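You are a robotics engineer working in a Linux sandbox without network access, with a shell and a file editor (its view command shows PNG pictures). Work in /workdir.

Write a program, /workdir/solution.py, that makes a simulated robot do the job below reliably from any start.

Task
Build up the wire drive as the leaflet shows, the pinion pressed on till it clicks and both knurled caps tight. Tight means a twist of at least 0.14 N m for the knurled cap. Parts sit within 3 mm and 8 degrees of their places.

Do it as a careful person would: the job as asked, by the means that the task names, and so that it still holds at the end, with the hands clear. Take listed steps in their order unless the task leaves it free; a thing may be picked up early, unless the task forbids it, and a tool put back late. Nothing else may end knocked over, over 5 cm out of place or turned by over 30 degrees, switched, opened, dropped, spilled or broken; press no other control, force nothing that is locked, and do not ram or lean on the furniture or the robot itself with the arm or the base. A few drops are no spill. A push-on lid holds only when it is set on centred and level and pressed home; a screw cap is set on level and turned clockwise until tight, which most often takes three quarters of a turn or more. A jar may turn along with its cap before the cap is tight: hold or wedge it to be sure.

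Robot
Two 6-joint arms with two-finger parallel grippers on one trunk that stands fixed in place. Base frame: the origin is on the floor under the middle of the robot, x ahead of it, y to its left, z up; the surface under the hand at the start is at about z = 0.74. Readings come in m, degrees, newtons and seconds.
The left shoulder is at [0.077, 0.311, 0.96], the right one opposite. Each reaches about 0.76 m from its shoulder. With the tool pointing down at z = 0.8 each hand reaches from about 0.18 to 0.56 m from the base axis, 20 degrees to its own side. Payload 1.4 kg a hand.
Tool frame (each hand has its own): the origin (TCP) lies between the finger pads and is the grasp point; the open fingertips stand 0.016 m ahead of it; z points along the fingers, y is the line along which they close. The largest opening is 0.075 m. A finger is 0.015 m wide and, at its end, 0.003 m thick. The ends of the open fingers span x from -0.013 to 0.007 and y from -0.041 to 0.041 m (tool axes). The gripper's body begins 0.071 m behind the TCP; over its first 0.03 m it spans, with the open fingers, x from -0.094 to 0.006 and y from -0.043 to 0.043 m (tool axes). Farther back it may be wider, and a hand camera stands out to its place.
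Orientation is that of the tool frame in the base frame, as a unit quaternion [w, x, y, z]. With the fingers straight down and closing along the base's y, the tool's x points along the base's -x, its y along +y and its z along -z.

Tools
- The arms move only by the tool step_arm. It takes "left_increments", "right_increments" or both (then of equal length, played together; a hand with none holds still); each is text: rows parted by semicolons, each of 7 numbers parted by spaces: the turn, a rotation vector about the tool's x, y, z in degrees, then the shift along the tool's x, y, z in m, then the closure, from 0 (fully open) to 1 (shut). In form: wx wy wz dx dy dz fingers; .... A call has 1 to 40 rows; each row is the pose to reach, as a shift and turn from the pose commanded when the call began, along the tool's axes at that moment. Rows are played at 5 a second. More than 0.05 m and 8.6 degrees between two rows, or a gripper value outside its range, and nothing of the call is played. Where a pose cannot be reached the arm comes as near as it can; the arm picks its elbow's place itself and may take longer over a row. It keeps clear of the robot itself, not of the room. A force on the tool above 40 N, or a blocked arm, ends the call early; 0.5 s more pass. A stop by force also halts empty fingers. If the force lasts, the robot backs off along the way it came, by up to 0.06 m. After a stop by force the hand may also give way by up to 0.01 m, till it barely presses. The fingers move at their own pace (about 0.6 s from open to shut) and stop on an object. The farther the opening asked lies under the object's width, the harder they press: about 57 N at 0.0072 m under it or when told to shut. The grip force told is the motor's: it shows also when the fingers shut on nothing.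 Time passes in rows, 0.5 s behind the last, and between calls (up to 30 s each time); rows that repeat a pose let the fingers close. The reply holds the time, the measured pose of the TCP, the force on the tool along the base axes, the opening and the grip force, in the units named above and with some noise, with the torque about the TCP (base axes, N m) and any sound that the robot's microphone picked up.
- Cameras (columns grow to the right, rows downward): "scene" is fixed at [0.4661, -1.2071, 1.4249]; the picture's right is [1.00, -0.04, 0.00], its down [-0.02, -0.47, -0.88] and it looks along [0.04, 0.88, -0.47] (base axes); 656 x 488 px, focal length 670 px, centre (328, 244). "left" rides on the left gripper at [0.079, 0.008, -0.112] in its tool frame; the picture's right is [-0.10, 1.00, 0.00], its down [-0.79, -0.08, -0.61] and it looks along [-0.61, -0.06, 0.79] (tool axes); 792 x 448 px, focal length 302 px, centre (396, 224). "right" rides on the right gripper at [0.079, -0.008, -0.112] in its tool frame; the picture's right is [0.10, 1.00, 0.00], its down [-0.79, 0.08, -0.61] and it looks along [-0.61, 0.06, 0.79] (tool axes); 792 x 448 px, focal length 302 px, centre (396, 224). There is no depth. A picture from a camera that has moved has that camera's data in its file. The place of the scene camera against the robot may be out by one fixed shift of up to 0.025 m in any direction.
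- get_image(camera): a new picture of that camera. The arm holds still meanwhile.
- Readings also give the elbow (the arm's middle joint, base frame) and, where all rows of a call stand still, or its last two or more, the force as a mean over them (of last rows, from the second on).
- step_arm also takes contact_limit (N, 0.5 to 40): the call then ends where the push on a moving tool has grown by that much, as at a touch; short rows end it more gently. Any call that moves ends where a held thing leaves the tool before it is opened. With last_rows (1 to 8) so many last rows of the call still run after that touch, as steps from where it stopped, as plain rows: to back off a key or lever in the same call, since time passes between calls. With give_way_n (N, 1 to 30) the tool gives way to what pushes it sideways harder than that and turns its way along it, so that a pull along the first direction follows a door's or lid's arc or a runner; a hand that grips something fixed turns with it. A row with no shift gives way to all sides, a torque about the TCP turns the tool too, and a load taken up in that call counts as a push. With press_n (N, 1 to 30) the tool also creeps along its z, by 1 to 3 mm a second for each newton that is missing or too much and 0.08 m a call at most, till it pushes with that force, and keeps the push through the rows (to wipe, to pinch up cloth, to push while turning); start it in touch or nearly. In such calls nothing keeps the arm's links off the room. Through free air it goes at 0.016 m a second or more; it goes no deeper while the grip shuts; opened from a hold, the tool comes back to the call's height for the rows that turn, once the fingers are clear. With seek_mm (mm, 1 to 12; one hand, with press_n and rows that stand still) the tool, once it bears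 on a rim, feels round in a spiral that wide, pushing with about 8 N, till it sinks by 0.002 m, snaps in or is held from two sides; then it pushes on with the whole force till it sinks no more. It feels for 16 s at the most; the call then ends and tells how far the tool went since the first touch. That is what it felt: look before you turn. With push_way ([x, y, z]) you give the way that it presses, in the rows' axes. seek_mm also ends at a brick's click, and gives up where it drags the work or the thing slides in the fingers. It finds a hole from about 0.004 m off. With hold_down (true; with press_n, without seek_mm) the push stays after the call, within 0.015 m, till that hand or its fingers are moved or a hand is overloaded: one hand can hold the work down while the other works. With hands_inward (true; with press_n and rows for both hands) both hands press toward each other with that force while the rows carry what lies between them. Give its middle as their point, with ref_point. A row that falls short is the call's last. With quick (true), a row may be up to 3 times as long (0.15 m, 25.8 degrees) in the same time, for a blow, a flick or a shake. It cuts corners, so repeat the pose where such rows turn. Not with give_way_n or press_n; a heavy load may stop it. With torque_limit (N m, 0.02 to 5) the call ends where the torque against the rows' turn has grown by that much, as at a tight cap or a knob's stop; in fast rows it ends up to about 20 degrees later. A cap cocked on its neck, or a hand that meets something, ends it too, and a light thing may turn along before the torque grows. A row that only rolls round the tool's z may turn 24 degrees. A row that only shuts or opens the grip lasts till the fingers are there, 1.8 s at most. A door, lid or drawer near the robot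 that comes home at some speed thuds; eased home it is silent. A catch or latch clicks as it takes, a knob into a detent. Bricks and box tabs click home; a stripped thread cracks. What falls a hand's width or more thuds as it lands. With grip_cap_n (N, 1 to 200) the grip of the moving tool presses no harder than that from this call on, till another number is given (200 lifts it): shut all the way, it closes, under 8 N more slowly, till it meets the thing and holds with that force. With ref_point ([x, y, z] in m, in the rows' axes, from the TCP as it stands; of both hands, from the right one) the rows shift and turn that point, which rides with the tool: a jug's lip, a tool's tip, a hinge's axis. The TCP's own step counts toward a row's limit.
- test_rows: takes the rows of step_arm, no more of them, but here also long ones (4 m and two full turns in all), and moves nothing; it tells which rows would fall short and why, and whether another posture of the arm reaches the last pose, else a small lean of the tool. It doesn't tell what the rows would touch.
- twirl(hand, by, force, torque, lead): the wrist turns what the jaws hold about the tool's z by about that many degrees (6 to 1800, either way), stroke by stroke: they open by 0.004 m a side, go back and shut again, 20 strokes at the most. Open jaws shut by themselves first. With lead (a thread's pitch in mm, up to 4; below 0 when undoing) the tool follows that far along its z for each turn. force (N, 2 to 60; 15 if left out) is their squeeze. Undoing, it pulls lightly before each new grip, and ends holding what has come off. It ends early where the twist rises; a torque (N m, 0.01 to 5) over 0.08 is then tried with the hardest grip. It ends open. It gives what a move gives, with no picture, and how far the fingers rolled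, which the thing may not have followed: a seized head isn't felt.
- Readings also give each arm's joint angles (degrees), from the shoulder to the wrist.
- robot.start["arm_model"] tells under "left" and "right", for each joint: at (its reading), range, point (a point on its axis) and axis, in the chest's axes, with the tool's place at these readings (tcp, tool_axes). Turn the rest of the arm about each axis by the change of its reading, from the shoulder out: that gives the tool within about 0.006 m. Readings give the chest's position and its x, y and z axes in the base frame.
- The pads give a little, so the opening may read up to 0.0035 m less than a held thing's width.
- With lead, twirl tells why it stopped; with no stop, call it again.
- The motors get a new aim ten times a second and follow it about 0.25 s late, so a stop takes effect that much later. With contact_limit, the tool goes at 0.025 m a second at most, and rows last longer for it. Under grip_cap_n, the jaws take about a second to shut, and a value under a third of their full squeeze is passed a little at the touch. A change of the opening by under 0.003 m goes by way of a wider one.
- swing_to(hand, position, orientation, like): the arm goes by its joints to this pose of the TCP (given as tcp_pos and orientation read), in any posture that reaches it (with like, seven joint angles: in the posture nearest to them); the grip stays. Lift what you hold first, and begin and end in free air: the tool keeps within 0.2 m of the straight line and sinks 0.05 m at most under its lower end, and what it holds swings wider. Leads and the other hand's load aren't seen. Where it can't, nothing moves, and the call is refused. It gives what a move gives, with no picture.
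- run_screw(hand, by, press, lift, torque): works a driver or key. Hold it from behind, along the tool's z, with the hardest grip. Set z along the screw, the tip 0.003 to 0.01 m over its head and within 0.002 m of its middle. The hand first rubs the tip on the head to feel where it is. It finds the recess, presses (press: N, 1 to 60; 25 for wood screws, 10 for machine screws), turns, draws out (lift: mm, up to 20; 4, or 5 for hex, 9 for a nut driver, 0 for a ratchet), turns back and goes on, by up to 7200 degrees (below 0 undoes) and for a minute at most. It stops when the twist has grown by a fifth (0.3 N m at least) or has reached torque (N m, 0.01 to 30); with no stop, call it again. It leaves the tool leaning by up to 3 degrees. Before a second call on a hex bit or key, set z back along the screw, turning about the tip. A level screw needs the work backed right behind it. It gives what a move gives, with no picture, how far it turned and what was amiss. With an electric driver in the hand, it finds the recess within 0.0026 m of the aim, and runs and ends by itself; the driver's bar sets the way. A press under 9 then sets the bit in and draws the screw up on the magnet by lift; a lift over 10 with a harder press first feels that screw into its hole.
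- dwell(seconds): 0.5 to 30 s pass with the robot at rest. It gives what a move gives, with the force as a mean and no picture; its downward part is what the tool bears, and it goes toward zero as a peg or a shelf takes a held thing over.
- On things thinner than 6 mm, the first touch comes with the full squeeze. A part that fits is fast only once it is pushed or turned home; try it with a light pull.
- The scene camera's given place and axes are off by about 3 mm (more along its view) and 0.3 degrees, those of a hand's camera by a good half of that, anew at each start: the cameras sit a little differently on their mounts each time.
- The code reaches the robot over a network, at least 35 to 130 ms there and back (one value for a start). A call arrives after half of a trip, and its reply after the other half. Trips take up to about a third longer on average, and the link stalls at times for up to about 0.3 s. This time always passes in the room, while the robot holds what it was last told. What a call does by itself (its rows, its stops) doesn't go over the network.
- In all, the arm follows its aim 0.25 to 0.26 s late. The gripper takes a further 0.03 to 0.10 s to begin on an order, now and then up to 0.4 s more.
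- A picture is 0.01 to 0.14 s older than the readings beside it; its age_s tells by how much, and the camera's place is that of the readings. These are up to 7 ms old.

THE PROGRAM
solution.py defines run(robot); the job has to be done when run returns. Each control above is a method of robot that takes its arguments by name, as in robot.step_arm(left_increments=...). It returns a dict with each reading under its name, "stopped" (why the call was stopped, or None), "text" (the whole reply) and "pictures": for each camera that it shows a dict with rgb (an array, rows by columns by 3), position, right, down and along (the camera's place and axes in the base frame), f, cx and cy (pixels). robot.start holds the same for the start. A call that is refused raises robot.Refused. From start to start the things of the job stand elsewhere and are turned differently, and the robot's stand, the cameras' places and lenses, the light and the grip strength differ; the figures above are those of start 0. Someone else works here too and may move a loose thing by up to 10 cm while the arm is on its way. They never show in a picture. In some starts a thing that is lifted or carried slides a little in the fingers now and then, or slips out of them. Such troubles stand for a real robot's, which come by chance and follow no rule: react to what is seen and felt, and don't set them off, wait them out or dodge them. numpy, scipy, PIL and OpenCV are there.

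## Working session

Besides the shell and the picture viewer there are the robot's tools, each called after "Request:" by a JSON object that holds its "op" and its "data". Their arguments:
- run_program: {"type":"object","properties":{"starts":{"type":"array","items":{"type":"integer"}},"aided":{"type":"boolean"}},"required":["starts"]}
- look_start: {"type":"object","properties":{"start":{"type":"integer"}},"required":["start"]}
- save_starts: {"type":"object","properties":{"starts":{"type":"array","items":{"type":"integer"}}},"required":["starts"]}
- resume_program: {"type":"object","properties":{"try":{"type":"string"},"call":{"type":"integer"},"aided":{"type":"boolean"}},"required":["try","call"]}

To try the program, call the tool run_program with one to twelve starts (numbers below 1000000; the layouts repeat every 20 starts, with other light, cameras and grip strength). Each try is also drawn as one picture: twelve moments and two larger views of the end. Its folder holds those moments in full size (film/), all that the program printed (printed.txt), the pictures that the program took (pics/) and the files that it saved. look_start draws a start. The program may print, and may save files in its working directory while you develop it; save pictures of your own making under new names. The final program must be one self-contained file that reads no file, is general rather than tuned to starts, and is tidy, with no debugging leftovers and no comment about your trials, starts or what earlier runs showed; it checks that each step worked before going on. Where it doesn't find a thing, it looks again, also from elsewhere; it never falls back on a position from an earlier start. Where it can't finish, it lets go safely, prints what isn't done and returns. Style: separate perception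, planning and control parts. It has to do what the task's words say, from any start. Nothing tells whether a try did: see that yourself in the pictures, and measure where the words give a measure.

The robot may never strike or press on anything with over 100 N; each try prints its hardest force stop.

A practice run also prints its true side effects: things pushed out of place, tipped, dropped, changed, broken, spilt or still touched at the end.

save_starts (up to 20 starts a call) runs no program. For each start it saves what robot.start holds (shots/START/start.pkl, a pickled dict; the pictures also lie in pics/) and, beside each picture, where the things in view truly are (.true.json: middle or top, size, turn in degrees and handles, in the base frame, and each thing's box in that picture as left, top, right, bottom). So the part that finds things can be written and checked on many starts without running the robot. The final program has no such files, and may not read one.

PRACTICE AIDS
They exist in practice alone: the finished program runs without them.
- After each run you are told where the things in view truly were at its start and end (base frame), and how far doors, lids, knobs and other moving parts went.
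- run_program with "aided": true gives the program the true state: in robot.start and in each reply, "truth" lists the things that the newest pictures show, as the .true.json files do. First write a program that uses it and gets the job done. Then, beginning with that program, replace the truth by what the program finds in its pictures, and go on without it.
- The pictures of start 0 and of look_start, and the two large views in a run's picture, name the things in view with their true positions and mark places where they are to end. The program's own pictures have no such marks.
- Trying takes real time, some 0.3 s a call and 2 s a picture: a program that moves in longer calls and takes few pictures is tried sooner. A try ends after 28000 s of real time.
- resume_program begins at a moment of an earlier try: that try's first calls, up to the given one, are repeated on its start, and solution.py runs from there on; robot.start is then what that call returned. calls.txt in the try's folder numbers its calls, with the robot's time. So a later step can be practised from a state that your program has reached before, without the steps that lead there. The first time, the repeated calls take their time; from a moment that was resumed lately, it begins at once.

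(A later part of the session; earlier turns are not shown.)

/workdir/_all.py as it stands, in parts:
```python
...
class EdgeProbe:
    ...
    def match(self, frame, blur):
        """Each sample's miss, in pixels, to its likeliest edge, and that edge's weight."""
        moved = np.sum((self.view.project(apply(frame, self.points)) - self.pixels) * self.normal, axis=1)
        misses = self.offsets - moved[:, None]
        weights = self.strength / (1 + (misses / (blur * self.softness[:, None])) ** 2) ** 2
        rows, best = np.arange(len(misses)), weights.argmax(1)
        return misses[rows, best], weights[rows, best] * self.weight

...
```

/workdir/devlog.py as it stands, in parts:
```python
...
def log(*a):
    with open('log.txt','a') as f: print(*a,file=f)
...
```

View /workdir/v/a.png

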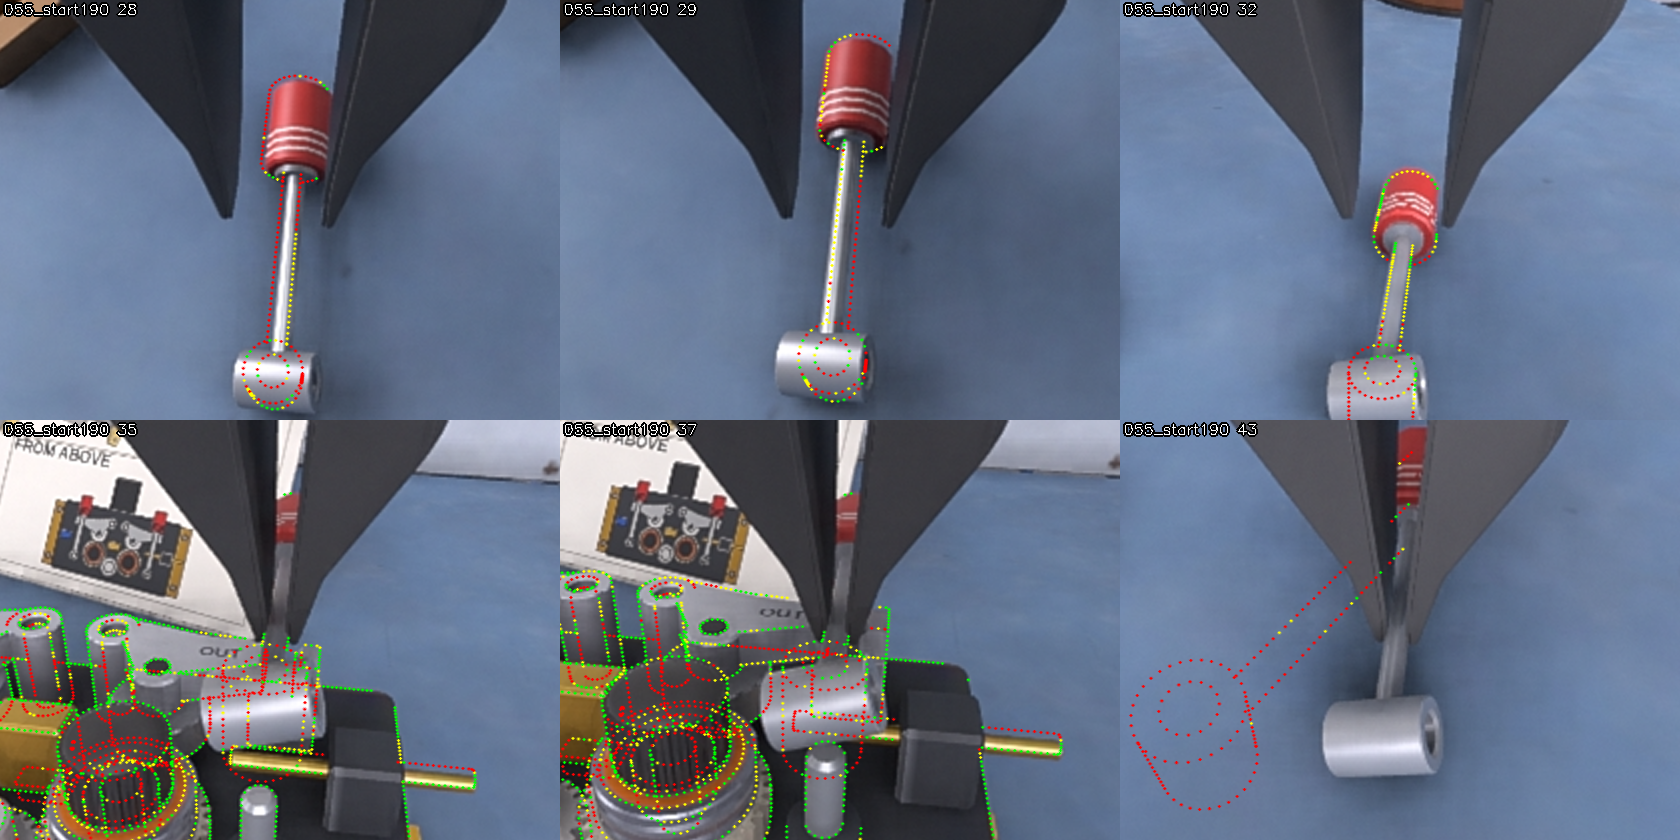

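```bash
cd /workdir && cat > t49.py <<'E'
import re,glob,collections,numpy as np
H=collections.defaultdict(list);S=[];Lc=collections.defaultdict(list)
for f in sorted(glob.glob('runs/04[0-37]_*/log.txt')+glob.glob('runs/052_*/log.txt')):
    for l in open(f):
        if l.startswith('STEP'): kind=re.match(r'STEP (.*?) (left|right)',l)[1];st=' leans 0 0' not in l
        if l.startswith('  pic'): n=l.split()[1]
        if l.startswith('  locate'): Lc[kind,st].append((float(l.split()[1]),f[5:17],n))
        if l.startswith('  held'):
            t=re.sub(r'\[.*?\]','',l).split()[2:];sc=[float(x) for x in t if x!='SLID'];use=sc[0]
            for i,x in enumerate(t):
                if x=='SLID': use=float(t[i-1])
            if 'SLID' in t: S.append((use,kind,f[5:17],n,l.strip()[:150]))
            H[kind,st,len(sc)].append((use,f[5:17],n))
for k in sorted(H): a=np.array([x[0] for x in H[k]]);print(k,len(a),np.percentile(a,(0,1,5,50)).round(2),min(H[k])[1:])
for k in sorted(Lc): a=np.array([x[0] for x in Lc[k]]);print('loc',k,len(a),np.percentile(a,(0,1,5,50)).round(2),min(Lc[k])[1:])
print(len(S));[print(s) for s in sorted(S)[:12]]
E
python t49.py
```

```text
('blue wire guide', False, 2) 43 [0.76 0.78 0.82 0.88] ('052_start196', '73')
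('blue wire guide', False, 3) 179 [0.75 0.76 0.78 0.85] ('043_start138', '69')
('blue wire guide', True, 2) 1 [0.82 0.82 0.82 0.82] ('052_start196', '65')
('blue wire guide', True, 3) 1 [0.95 0.95 0.95 0.95] ('052_start196', '66')
('brass wire guide', False, 2) 45 [0.78 0.78 0.79 0.84] ('040_start100', '62')
('brass wire guide', False, 3) 128 [0.77 0.78 0.8  0.87] ('041_start124', '67')
('brass wire guide', True, 2) 14 [0.47 0.47 0.49 0.7 ] ('047_start177', '106')
('brass wire guide', True, 3) 13 [0.64 0.65 0.71 0.87] ('052_start193', '74')
('drive gear', False, 2) 83 [0.61 0.66 0.69 0.81] ('041_start119', '35')
('drive gear', False, 3) 252 [0.75 0.77 0.79 0.83] ('043_start148', '35')
('feed roll', False, 2) 86 [0.56 0.6  0.63 0.72] ('041_start107', '55')
('feed roll', False, 3) 292 [0.6  0.62 0.64 0.74] ('042_start122', '38')
('inlet pressure arm', False, 2) 59 [0.65 0.66 0.68 0.75] ('052_start184', '301')
('inlet pressure arm', False, 3) 156 [0.65 0.65 0.66 0.72] ('040_start103', '85')
('inlet pressure arm', True, 2) 2 [0.78 0.78 0.78 0.78] ('042_start110', '101')
('inlet pressure arm', True, 3) 4 [0.75 0.75 0.75 0.76] ('052_start196', '137')
('knurled cap', False, 2) 84 [0.61 0.62 0.67 0.75] ('047_start177', '153')
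('knurled cap', False, 3) 283 [0.48 0.57 0.62 0.75] ('043_start148', '77')
('knurled cap', True, 2) 4 [0.67 0.67 0.67 0.73] ('052_start190', '120')
('knurled cap', True, 3) 4 [0.58 0.58 0.6  0.69] ('052_start196', '103')
('outlet pressure arm', False, 2) 45 [0.62 0.64 0.67 0.75] ('043_start138', '119')
('outlet pressure arm', False, 3) 145 [0.61 0.63 0.68 0.74] ('043_start138', '122')
('outlet pressure arm', True, 2) 1 [0.63 0.63 0.63 0.63] ('052_start184', '316')
('outlet pressure arm', True, 3) 3 [0.68 0.68 0.68 0.69] ('052_start184', '317')
('pinion', False, 2) 43 [0.5  0.51 0.54 0.68] ('042_start117', '17')
('pinion', False, 3) 143 [0.55 0.6  0.65 0.83] ('043_start138', '20')
('tensioner', False, 2) 88 [0.46 0.47 0.62 0.76] ('042_start114', '119')
('tensioner', False, 3) 281 [0.6  0.62 0.67 0.76] ('047_start177', '179')
('tensioner', True, 2) 5 [0.52 0.53 0.57 0.81] ('043_start145', '132')
('tensioner', True, 3) 8 [0.58 0.59 0.62 0.75] ('043_start145', '133')
loc ('blue wire guide', False) 86 [0.76 0.78 0.8  0.89] ('052_start196', '72')
loc ('blue wire guide', True) 2 [0.82 0.82 0.82 0.85] ('052_start196', '64')
loc ('brass wire guide', False) 90 [0.69 0.74 0.78 0.86] ('047_start181', '63')
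loc ('brass wire guide', True) 29 [0.53 0.54 0.56 0.75] ('047_start177', '105')
loc ('drive gear', False) 168 [0.54 0.57 0.71 0.82] ('041_start119', '34')
loc ('feed roll', False) 178 [0.59 0.61 0.67 0.74] ('052_start190', '43')
loc ('inlet pressure arm', False) 119 [0.34 0.67 0.71 0.78] ('047_start181', '92')
loc ('inlet pressure arm', True) 4 [0.76 0.76 0.76 0.78] ('042_start110', '100')
loc ('knurled cap', False) 168 [0.71 0.76 0.8  0.86] ('052_start190', '127')
loc ('knurled cap', True) 8 [0.73 0.73 0.75 0.82] ('052_start196', '101')
loc ('outlet pressure arm', False) 91 [0.24 0.64 0.7  0.78] ('042_start116', '88')
loc ('outlet pressure arm', True) 2 [0.72 0.72 0.72 0.72] ('052_start184', '314')
loc ('pinion', False) 86 [0.53 0.54 0.55 0.66] ('040_start101', '15')
loc ('pinion', True) 6 [0.41 0.41 0.41 0.48] ('040_start105', '103')
loc ('tensioner', False) 177 [0.52 0.58 0.63 0.77] ('052_start190', '192')
loc ('tensioner', True) 10 [0.71 0.71 0.71 0.8 ] ('043_start145', '131')
68
(0.46, 'tensioner', '042_start114', '119', 'held 144 0.22 [-0.2 0.4 0.3|-0.2 -0.1 0.4] 0.46 [-0.3 5.1 0.7|-0.1 0.0 -4.7] SLID')
(0.47, 'tensioner', '043_start141', '139', 'held 145 0.27 [0.4 -0.3 0.4|0.0 -0.0 -0.0] 0.47 [4.2 -2.9 0.2|-0.0 -0.0 3.8] SLID')
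(0.52, 'pinion', '041_start108', '17', 'held 65 0.37 [0.4 0.1 0.2|0.0 -0.1 0.0] 0.52 [1.7 2.6 0.5|0.1 -0.0 0.0] SLID')
(0.52, 'tensioner', '043_start145', '132', 'held 97 0.37 [-0.0 0.1 0.2|0.5 0.1 -0.1] 0.52 [0.4 2.0 -0.4|-0.1 0.2 -0.6] SLID')
(0.56, 'tensioner', '042_start122', '104', 'held 170 0.33 [0.0 -0.1 0.1|0.2 -0.0 -0.1] 0.56 [2.3 -2.5 1.2|-0.5 0.2 4.2] SLID')
(0.58, 'tensioner', '043_start145', '133', 'held 101 0.43 [-0.0 -0.2 0.1|-0.2 0.1 0.0] 0.48  0.58 [-0.3 -1.4 0.3|-4.0 0.3 1.7] SLID')
(0.61, 'feed roll', '043_start130', '45', 'held 167 0.51 [-0.6 -0.6 -0.2|0.0 0.2 0.1] 0.61 [2.6 -2.2 2.6|-0.2 -0.1 0.0] SLID')
(0.62, 'tensioner', '041_start124', '118', 'held 172 0.35 [0.4 -0.0 0.4|0.4 0.1 -0.2] 0.62 [4.0 -2.1 -0.6|0.0 -0.1 3.8] SLID')
(0.63, 'feed roll', '042_start122', '44', 'held 186 0.47 [0.2 -0.1 0.4|-0.2 -2.1 -0.1] 0.63 [1.5 -0.1 0.4|-0.0 -0.3 -0.0] SLID')
(0.63, 'tensioner', '052_start184', '367', 'held 167 0.38 [0.0 0.1 -0.0|-0.1 -0.1 0.0] 0.63 [3.0 -1.7 0.0|-0.0 -0.1 2.0] SLID')
(0.64, 'feed roll', '043_start130', '46', 'held 137 0.47 [0.1 -0.2 -0.3|0.2 0.3 -0.0] 0.64 [5.1 -2.9 -5.3|2.4 2.8 0.0] SLID 0.62')
(0.65, 'brass wire guide', '047_start177', '122', 'held 42 0.45 [0.0 0.0 0.6|0.5 -0.0 0.1] 0.65 [0.4 4.9 1.4|-0.1 -0.0 -1.0] SLID')
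```

```bash
cd /workdir && ls && wc -l src/* && cat src/i_look.py
```

```text
__pycache__
_all.py
_res.py
arm_fit.py
ba0.py
base.py
build.py
crop.py
dev.py
dev2.py
devlog.py
drops.pkl
drops.py
dv.py
e1.py
e2.py
ed.py
en.py
exp_cap.py
exp_cap2.py
exp_drag.py
exp_drag2.py
exp_drop.py
exp_drops.py
exp_fric.py
exp_gape.py
exp_low.py
exp_rest.py
exp_rest2.py
exp_seek.py
exp_survey.py
exp_swing.py
find_test.out
find_test.py
fing_fit.py
fr.py
hdata.pkl
hdata.py
intr.py
kd.pkl
kin.py
kinfit.py
kinfit2.py
kv.py
lay.py
layouts.pkl
lg.sh
miss.py
mont.py
ortho.py
part_fit.py
parts_view.py
pc.py
pfit.py
pics
plans_new.txt
plans_old.txt
plans_v9.txt
plate.pkl
plate2.pkl
plate2.py
plate_fit.py
pv.py
res.py
runs
sdata.py
shots
show.py
sk.py
solution.py
solution_final_045.py
solution_final_046.py
solution_final_v9.py
src
src_v1
src_v2
src_v3
src_v4
src_v5
src_v6
src_v7
src_v8
src_v9
st0.pkl
st0a.pkl
st1.pkl
st1a.pkl
start0
sv.py
t1.py
t10.py
t11.py
t12.py
t13.py
t14.py
t15.py
t16.py
t17.py
t18.py
t19.py
t2.py
t20.py
t21.py
t22.py
t23.py
t24.py
t25.py
t26.py
t27.py
t28.py
t29.py
t3.py
t30.py
t31.py
t32.py
t33.py
t34.py
t35.py
t36.py
t37.py
t38.py
t39.py
t3a.out
t3b.out
t4.py
t40.py
t41.py
t42.py
t43.py
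t44.py
t45.py
t46.py
t47.py
t48.py
t48_a.out
t48_b.out
t49.py
t5.py
t6.py
t7.py
t8.py
t9.py
tq.py
ts.py
v
   142 src/a_geometry.py
   182 src/b_shape.py
   262 src/c_models.py
   216 src/d_fit.py
   131 src/e_find.py
   175 src/e_stray.py
   156 src/f_chain.py
   399 src/g_plan.py
   257 src/h_hand.py
   178 src/i_look.py
   236 src/j_work.py
   124 src/k_job.py
  2458 total
# ----------------------------------------------------------------------------
# Perception: looking with the hands' cameras, and keeping the scene up to date
# ----------------------------------------------------------------------------

class Surveyor:
    # Poses of the left hand in the base frame: position, yaw and tilt.
    LOOKOUTS = [((0.36, 0.10, 0.99), -15, 5), ((0.42, 0.01, 0.89), -35, 30), ((0.53, 0.13, 0.93), -70, 18),
                ((0.50, 0.24, 0.96), 0, 22), ((0.36, 0.29, 0.98), 0, 0), ((0.52, 0.33, 0.87), -25, 35),
                ((0.575, 0.14, 0.85), -80, 40)]
    MIDLINE = -0.05
    # A direction in the camera's axes that leads well past the fingers.
    SIGHT_LINE = unit((0, -0.3, 1))

    def __init__(self, rig):
        self.rig, self.scene, self.calibration = rig, rig.scene, rig.calibration

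    def observe(self, hand):
        """Takes a picture, and refines the calibration and the hand's pose by the housing in it."""
        picture, hand.correction = hand.photograph(), np.eye(4)
        landmark, others = self.scene.landmark()
        view = hand.view_of(picture, others + hand.burden())
        if self.calibration.sightings:
            fit = search_shape(view, landmark, [np.eye(4)], 4 * self.calibration.doubt(hand.side, hand.angles), 4)
        else:
            fit = find_housing(view)
        log('  housing %.2f %d' % (fit.score, fit.count), mmd(np.eye(4), fit.frame)) #D
        if fit.score > 0.55 and fit.count > 60:
            seen = inverse(hand.tool) @ fit.frame
            self.calibration.add(hand.side, hand.angles, seen, fit.covariance)
            hand.correction = inverse(hand.tool @ seen)
        keep(hand, picture, self.scene) #D
        return picture

    def look_round(self, hand):
        """Yields a picture from each lookout that the hand can get to."""
        hand.opening = FULL_OPENING
        for lookout in self.LOOKOUTS:
            with contextlib.suppress(NoPath):
                self.rig.travel(hand, self.rig.station(hand, *lookout, self.MIDLINE))
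                yield self.observe(hand)

    def survey(self):
        """Lets each hand look over its half of the bench."""
        for hand in self.rig.hands.values():
            pictures = [(picture, hand.angles) for picture in self.look_round(hand)]
            for picture, angles in pictures if self.calibration.sightings else ():
                self.take_stock(hand, picture, self.calibration.tools(hand.side, angles))
        if not self.calibration.sightings:
            raise Trouble("the housing was not found")
        for part in self.scene.loose: log('have', part.kind.name, '%.2f' % part.score, mm(part.frame[:3, 3]), round(yaw_of(part.frame)), truly(part.kind, part.frame)) #D

    def close_ups(self, place, distance, without=None):
        """Yields up to three views of a place from different sides, from so far away or else from farther."""
        terrain, around, options = self.rig.terrain(), place + Shape.spokes(UP, 8) * 15 * MM, []
        rotations = [tool_rotation(yaw, tilt) for yaw in range(-120, 121, 20) for tilt in (-25, -10, 5, 20, 35)]
        for hand, extra in itertools.product(self.rig.hands.values(), (0.0, 0.04, 0.09)):
            sighted = apply(hand.mount, (distance + extra) * self.SIGHT_LINE)
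            tools = np.array([pose(place - r @ sighted, r) for r in rotations])
            costs = self.rig.planner.strain(hand.side, tools, 0.0) + 12 * (hand is not self.rig.active) + 300 * extra
            free = np.isfinite(costs) & (terrain.clearance(tools, hand_cloud(FULL_OPENING)) > 12 * MM)
            for tool, cost in zip(tools[free], costs[free]):
                eye = (tool @ hand.mount)[:3, 3]
                hidden = [shape.hides(apply(inverse(frame), eye), apply(inverse(frame), around))
                          for shape, frame in self.scene.things(without)]
                options.append((cost + 50 * np.any(hidden, axis=0).mean(), hand, tool, unit(eye - place)))
        sides = []
        for _, hand, tool, side in sorted(options, key=lambda option: option[0]):
            if len(sides) < 3 and all(side @ other < np.cos(np.radians(30)) for other in sides):
                hand.opening = FULL_OPENING
                with contextlib.suppress(NoPath):
                    self.rig.travel(hand, tool)
                    sides.append(side)
                    yield hand.view_of(self.observe(hand), self.scene.things(without))

    def sweep(self):
        """Yields views of the place under the working hand, which first rises clear of what may lie there,
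        and then of the whole bench."""
        tip = apply(self.rig.active.tool, FINGERTIP)
        if tip[2] < ground_at(tip) + 90 * MM:
            self.rig.active.rise(45 * MM)
        yield from self.close_ups(np.r_[tip[:2], ground_at(tip) + 10 * MM], 0.27)
        for hand in sorted(self.rig.hands.values(), key=lambda hand: hand is not self.rig.active):
            for picture in self.look_round(hand):
                yield hand.view_of(picture, self.scene.things())

    def search(self, kind):
        """Looks for a missing part, however it may lie, and enters it in the scene."""
        misleading = []

        def suspect(points):
            return np.all(np.linalg.norm(points[:, None] - np.reshape(misleading, (-1, 3)), axis=2) > 25 * MM, axis=1)

        for view in self.sweep():
            for part in StrayFinder(view, kind).find(suspect)[:1]:
                if self.examine(part):
                    return
                misleading.append(part.middle)

    def examine(self, part):
        """Looks closely at what may be a missing part. If it is, enters it in the scene and says so.
        An unlikely pose takes more proof."""
        self.scene.loose.append(part)
        try:
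            finders = [StrayFinder(view, part.kind) for view in self.close_ups(part.middle, 0.19, part)]
        finally:
            self.scene.loose.remove(part)

        def near(points):
            return np.linalg.norm(points - part.middle, axis=1) < 25 * MM + part.kind.shape.size

        fits = [joint_fit(finders, guess.frame) for finder in finders for guess in finder.find(near)[:2]]
        frame, merit = max(fits, key=lambda fit: fit[1], default=(None, 0))
        log('EXAMINE', part.kind.name, mm(part.middle), len(finders), [round(m) for _, m in fits], *([mm(apply(frame, part.kind.shape.middle)), 'lean %.1f' % lean_of(frame), truly_any(part.kind, frame)] if fits else []), clock()) #D
        is_there = merit > 0 and merit > (22 if part.kind.would_topple(frame) else 12) * max(len(finders), 2)
        if is_there:
            self.scene.add(Part(part.kind, part.kind.settled(part.kind.right_way_up(frame))))
        return is_there

    def take_stock(self, hand, picture, tool=None, area=WORK_AREA):
        """Enters the loose parts that a picture shows in the scene, and strikes out those that are gone."""
        palette = Palette(hand.view_of(picture, self.scene.fixtures(), tool))
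        sightings = []
        for part in list(self.scene.loose):
            if hand.view_of(picture, self.scene.things(part), tool).shows_well(part.kind.shape, part.frame):
                sightings.append(sight_part(palette, part.kind, [part.frame]))
                if sightings[-1].score < 0.07:
                    log('  gone', part.kind.name, mm(part.frame[:3, 3]), '%.2f' % sightings[-1].score) #D
                    self.scene.loose.remove(part)
        for kind in filter(self.scene.unfitted, dict(STEPS)):
            for guesses in palette.guesses(kind, area, 4):
                if not any(sure.score > 0.55 and sure.meets(Part(kind, guesses[0])) for sure in sightings):
                    sightings.append(sight_part(palette, kind, guesses))
        for sighting in sorted(sightings, key=lambda sighting: -sighting.score):
            self.scene.admit(sighting)

    def locate(self, hand, part, reach, look_around=False):
        """Measures a loose part's pose from close by; it is within `reach` mm and degrees of where it was."""
        picture = self.observe(hand)
        hand.correction = np.eye(4)
        if look_around:
            self.take_stock(hand, picture, area=part.middle[:2] + np.array([[-0.16], [0.16]]))
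            if part not in self.scene.loose:
                raise Trouble("the part is no longer where it was")
        view = hand.view_of(picture, self.scene.things(part))
        prior = part.frame
        fit = search_shape(view, part.kind.shape, [prior], resting_doubt(prior, reach))
        log('  locate %.2f %d' % (fit.score, fit.count), mmd(prior, fit.frame), truly(part.kind, fit.frame)) #D
        if fit.score < 0.4:
            self.scene.loose.remove(part)
            raise Trouble("the part is no longer where it was")
        part.frame = slid_to(prior, fit.frame)
        hand.correction = part.frame @ inverse(fit.frame)

    def measure_load(self, hand, lifted=True):
        """Finds how the load sits in the fingers. Their closing may have pushed it; once lifted,
        it may have slid, or even turned."""
        view = hand.view_of(self.observe(hand), self.scene.things())
        shape, prior = hand.load.kind.shape, hand.load_frame
        pinch = inverse(pose(PAD)) @ hand.held
        fit = fit_shape([view], shape, prior, carried(spread(0.6, (0.5, 0.7, 0.7)), pinch), blurs=(2, 1.2, 0.8))
        slips = [carried(spread((3, 0.7, 3), turns), pinch) for turns in (1, (1, 8, 3))]
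        line = '  held %d %.2f %s' % (fit.count, fit.score, mmd(prior, fit.frame)) #D
        for doubt in slips if lifted else [resting_doubt(prior, 3)]:
            other = search_shape(view, shape, [prior], doubt)
            line += ' %.2f %s' % (other.score, mmd(prior, other.frame) + ' SLID' if other.beats(fit, 0.05) else '') #D
            fit = other if other.beats(fit, 0.05) else fit
        log(line, truly(hand.load.kind, fit.frame)) #D
        hand.held = inverse(hand.tool) @ fit.frame

    def inspect(self, hand, part, frame):
        """The fit of a part that should sit at this pose."""
        view, shape = hand.view_of(self.observe(hand), self.scene.things(part)), part.kind.shape
        near = fit_shape([view], shape, frame, spread(1, (0.7, 0.7, 3)))
        far = search_shape(view, shape, [frame], spread(4, 6))
        log('  inspect %.2f %.2f %d' % (near.score, far.score, near.count), mmd(frame, near.frame), mmd(frame, far.frame), truly(part.kind, frame)) #D
        return far if far.beats(near, 0.15) else near
```

```bash
cd /workdir && cat src/j_work.py
```

```text
# ----------------------------------------------------------------------------
# Control: picking parts up, setting them down and fitting them
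# ----------------------------------------------------------------------------

class Fitter:
    LOOK_DISTANCE = 45 * MM
    # Where to aim, in mm from a seat, at each try to get a part onto it.
    AIMS = ((0, 0), (0, 0), (-1.3, 0), (1.3, 0), (0, 1.3), (0, -1.3), (-2.5, 0), (2.5, 0))
    # The squeezes in N to run a cap down, to tighten it and to carry a part.
    LIGHT_GRIP, FIRM_GRIP, FULL_GRIP = 18, 40, 200
    # The twists in N m, with the joints' friction, that end a stroke and that a tight cap must stand.
    STROKE_TWIST, TIGHT_TWIST = 0.22, 0.34
    # A pressure arm that gapes wider has its fork in the way of the tensioner's knob.
    MOST_GAPE = 1.8

    def __init__(self, rig, surveyor):
        self.rig, self.surveyor, self.scene, self.planner = rig, surveyor, rig.scene, rig.planner
        self.slid = []

    def approach(self, part, move):
        """Brings the hand to where it sees the part closely, and looks."""
        hand, tool = self.rig.hands[move.side], move.source @ move.grip.tool
        hand.opening = self.planner.opening(tool, move.grip.hold, self.rig.terrain(part))
        self.rig.travel(hand, backed_off(tool, self.LOOK_DISTANCE))
        self.surveyor.locate(hand, part, 5, look_around=not part.is_stray)
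        source = part.kind.spun_like(part.frame, move.source)
        if np.isinf(self.planner.costs(move.side, source[None], [move.grip], part.rise, self.rig.terrain(part))):
            raise Trouble("the grip does not suit the part as it lies")

    def pick(self, part, move):
        hand, hold = self.rig.hands[move.side], move.grip.hold

        def source():
            return part.kind.spun_like(part.frame, move.source)

        hand.opening = self.planner.opening(source() @ move.grip.tool, hold, self.rig.terrain(part))
        hand.line(backed_off(source() @ move.grip.tool, 22 * MM))
        self.surveyor.locate(hand, part, 2)
        target = source() @ move.grip.tool
        if not (hand.reach(backed_off(target, 14 * MM), target, pace=4 * MM, onward=True, contact_limit=15)
                and hand.grasp(hold.width, self.FULL_GRIP)):
            self.scene.loose.remove(part)
            self.withdraw(hand)
            raise BadMove("the fingers missed the part")
        self.scene.loose.remove(part)
        part.frame = source()
        hand.load, hand.hold, hand.held = part, hold, inverse(hand.tool) @ part.frame
        hand.held[1, 3] = inverse(move.grip.tool)[1, 3]
        self.surveyor.measure_load(hand, lifted=False)
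        lifted = raised(hand.tool, part.rise)
        if not hand.line(lifted, pace=5 * MM, contact_limit=25) and distance_between(hand.tool, lifted)[0] > 9 * MM:
            self.scene.loose.append(self.release(hand))
            raise Trouble("the part does not come free")

    def draw_out(self, part):
        """Slides a part along the bench with the shut fingers, to where it may be gripped.
        If once is not enough, they reach deeper behind it."""
        shove = self.planner.shove(part, self.rig.terrain(part))
        if not shove:
            self.scene.loose.remove(part)
            raise Hopeless("no grip suits the part")
        side, tool, pull = shove
        log('HOOK', part.kind.name, side, mm(part.frame[:3, 3]), mm(pull), clock()) #D
        hand = self.rig.hands[side]
        hand.opening = 1 * MM
        self.rig.travel(hand, shifted(raised(tool, 25 * MM), pull / 2))
        self.surveyor.observe(hand)
        hand.line(raised(tool, 12 * MM), pace=4 * MM)
        self.surveyor.observe(hand)
        tip, depth = apply(tool, FINGERTIP), min(6 + 3 * self.slid.count(part.kind), 12) * MM
        pressed = raised(tool, -min(depth, tip[2] - ground_at(tip) - 4 * MM))
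        self.slid.append(part.kind)
        hand.line(pressed, shifted(pressed, pull), pace=2.5 * MM, contact_limit=20)
        part.frame, part.score = shifted(part.frame, (hand.tool - tool)[:3, 3] * (0.85, 0.85, 0)), 0.25
        if part.is_stray:
            self.scene.loose.remove(part)
        hand.rise(25 * MM, pace=4 * MM)

    def withdraw(self, hand):
        hand.line(backed_off(hand.tool, 8 * MM), backed_off(hand.tool, 32 * MM), pace=6 * MM)

    def release(self, hand):
        """Lets go of the load and draws back. Returns the part, with the pose it was left in."""
        hand.relax()
        part, hand.load = hand.load, None
        part.frame = hand.tool @ hand.held
        hand.set_opening(self.planner.opening(hand.tool, hand.hold, self.rig.terrain()))
        self.withdraw(hand)
        return part

    def put_down(self, hand, frame):
        """Sets the load down on the bench, or a guide in its holder. A stray part has to be looked for
        anew, since it may topple."""
        kind = hand.load.kind
        stays = kind.is_laid_out(frame) and not hand.load.is_stray
        if stays and kind.rest:
            self.lower(hand, frame)
        else:
            self.rig.travel(hand, raised(frame, HOVER) @ inverse(hand.held))
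            self.surveyor.measure_load(hand)
            hand.correction = np.eye(4)
            hand.carry(raised(frame, 5 * MM), raised(frame, -3 * MM), pace=3 * MM, contact_limit=12)
        part = self.release(hand)
        part.frame = slid_to(frame, part.frame)
        if stays:
            self.scene.loose.append(part)

    def align(self, hand, aim):
        """Brings the load to just over its pin or slot."""
        entry = hand.load.kind.entry
        for _ in range(2):
            hand.carry(raised(aim, entry + 9 * MM), raised(aim, entry + 4.5 * MM), pace=3 * MM)
            self.surveyor.measure_load(hand)
            if lean_of(hand.load_frame) < 2:
                break
        for height in (4, 3.3, 2.6):
            log('  aligned', mmd(aim, hand.load_frame)) #D
            if np.linalg.norm((hand.load_frame - aim)[:2, 3]) < 0.8 * MM:
                break
            hand.carry(raised(aim, entry + height * MM), onward=True)

    def lower(self, hand, seat):
        """Gets the load down its pin or into its slot, trying around the place if it lands on a rim.
        A pinion or a cap is only set on."""
        kind = hand.load.kind
        self.rig.travel(hand, raised(seat, kind.entry + HOVER) @ inverse(hand.held))
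        self.surveyor.measure_load(hand)
        for offset in self.AIMS:
            aim = shifted(seat, np.r_[offset, 0] * MM)
            self.align(hand, aim)
            depth = (4 if kind is CAP else 5.5) * MM
            hand.carry(raised(aim, kind.entry - depth), pace=2 * MM, onward=True, contact_limit=14)
            self.surveyor.measure_load(hand)
            log('  entered', mmd(seat, hand.load_frame)) #D
            if kind is CAP:
                if hand.has_load_at(raised(seat, THREAD_LENGTH)):
                    return
            elif (hand.load_frame - seat)[2, 3] < kind.entry - 2.5 * MM:
                if kind is PINION:
                    return
                hand.carry(raised(seat, -2 * MM), pace=3 * MM, contact_limit=15)
                log('  down', mmd(seat, hand.load_frame)) #D
                if (hand.load_frame - seat)[2, 3] < 3.5 * MM:
                    return
            hand.rise(6 * MM, pace=3 * MM)
        raise BadMove("the part does not go onto its seat")

    def press_home(self, hand, seat):
        """Presses harder step by step till the load clicks."""
        for depth in (2, 5, 8, 11, 14):
            hand.carry(raised(seat, -depth * MM), pace=2 * MM, contact_limit=30)
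            if hand.heard("snap", "click"):
                return
        raise Trouble("the pinion did not click home")

    def fit(self, hand, seat):
        kind = hand.load.kind
        self.lower(hand, kind.swung(seat))
        if kind is PINION:
            self.press_home(hand, seat)
        for angle in (-1, -2):
            if kind.gape(hand.load_frame) > 0:
                hand.carry(raised(kind.swung(seat, angle), 0.5 * MM), turn_pace=1.5)
                log('  swung', mmd(seat, hand.load_frame)) #D
        part = self.release(hand)
        part.frame = raised(seat, THREAD_LENGTH * (kind is CAP))
        if kind is not PINION:
            self.confirm(hand, part)
        self.scene.fitted.append(part)

    def confirm(self, hand, part, leeway=(0.0, 0.0)):
        """Looks, and if need be looks again from farther back, whether a part sits where it should,
        within this leeway in height; returns its pose. If it does not, it counts as loose again."""
        for again in (False, True):
            if again:
                with contextlib.suppress(NoPath):
                    self.rig.travel(hand, backed_off(hand.tool, 25 * MM))
            fit = self.surveyor.inspect(hand, part, part.frame)
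            allowed = raised(part.frame, np.clip((fit.frame - part.frame)[2, 3], *leeway))
            length, angle = distance_between(allowed, part.kind.spun_like(fit.frame, allowed))
            if fit.score > 0.4 and length < 2.5 * MM and angle < 5 and part.kind.gape(fit.frame) < self.MOST_GAPE:
                return allowed
        if fit.score > 0.4:
            part.frame = fit.frame
            self.scene.loose.append(part)
        raise BadMove("the part does not sit right")

    def tighten(self, cap, seat):
        """Screws a cap down, stroke by stroke, till it stands a firm twist."""
        stroke = self.planner.stroke(seat, self.rig.terrain(cap))
        if not stroke:
            raise Trouble("no grip suits the cap")
        side, start, sweep = stroke
        log('STROKE', side, sweep, clock()) #D
        hand, width = self.rig.hands[side], CAP.holds[0].width
        hand.opening = width + STROKE_PLAY
        self.rig.travel(hand, backed_off(raised(start, THREAD_LENGTH), 25 * MM))
        self.scene.fitted.remove(cap)
        cap.frame = self.confirm(hand, cap, (seat - cap.frame)[2, 3] + np.array([0, THREAD_LENGTH]))
        self.scene.fitted.append(cap)
        height = (cap.frame - seat)[2, 3]

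        def arc(angle):
            now = -yaw_of(hand.tool @ inverse(start))
            angles = np.linspace(now, angle, 2 + int(abs(angle - now) / 6))[1:]
            return [turned_about(raised(start, height - 0.5 * MM), seat[:3, 3], turn_z(-a)) for a in angles]

        def stands_twist():
            for angle in range(18, min(sweep, 70), 6):
                hand.line(*arc(angle), turn_pace=3)
                if hand.torque[2] > self.TIGHT_TWIST:
                    return True
            return False

        resists = is_tight = False
        for count in range(int(1.3 * 360 * THREAD_LENGTH / THREAD_PITCH / sweep) + 3):
            hand.anchor()
            back = arc(0)
            guard = {} if count else {"contact_limit": 15}
            if not (hand.reach(*back, back[-1], back[-1], closely=False, pace=4 * MM, turn_pace=7, **guard)
                    and hand.grasp(width, self.FIRM_GRIP if resists else self.LIGHT_GRIP)):
                break
            if resists:
                is_tight, resists = stands_twist(), False
            else:
                resists = not hand.line(*arc(sweep), turn_pace=7, torque_limit=self.STROKE_TWIST)
                height = max(0.0, height - THREAD_PITCH * sweep / 360)
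            hand.set_opening(width + STROKE_PLAY)
            if is_tight:
                break
        self.withdraw(hand)
        cap.frame = raised(seat, height)
        if not is_tight or distance_between(seat, self.surveyor.inspect(hand, cap, cap.frame).frame)[0] > 2.5 * MM:
            raise Trouble("the cap is not tight")
```

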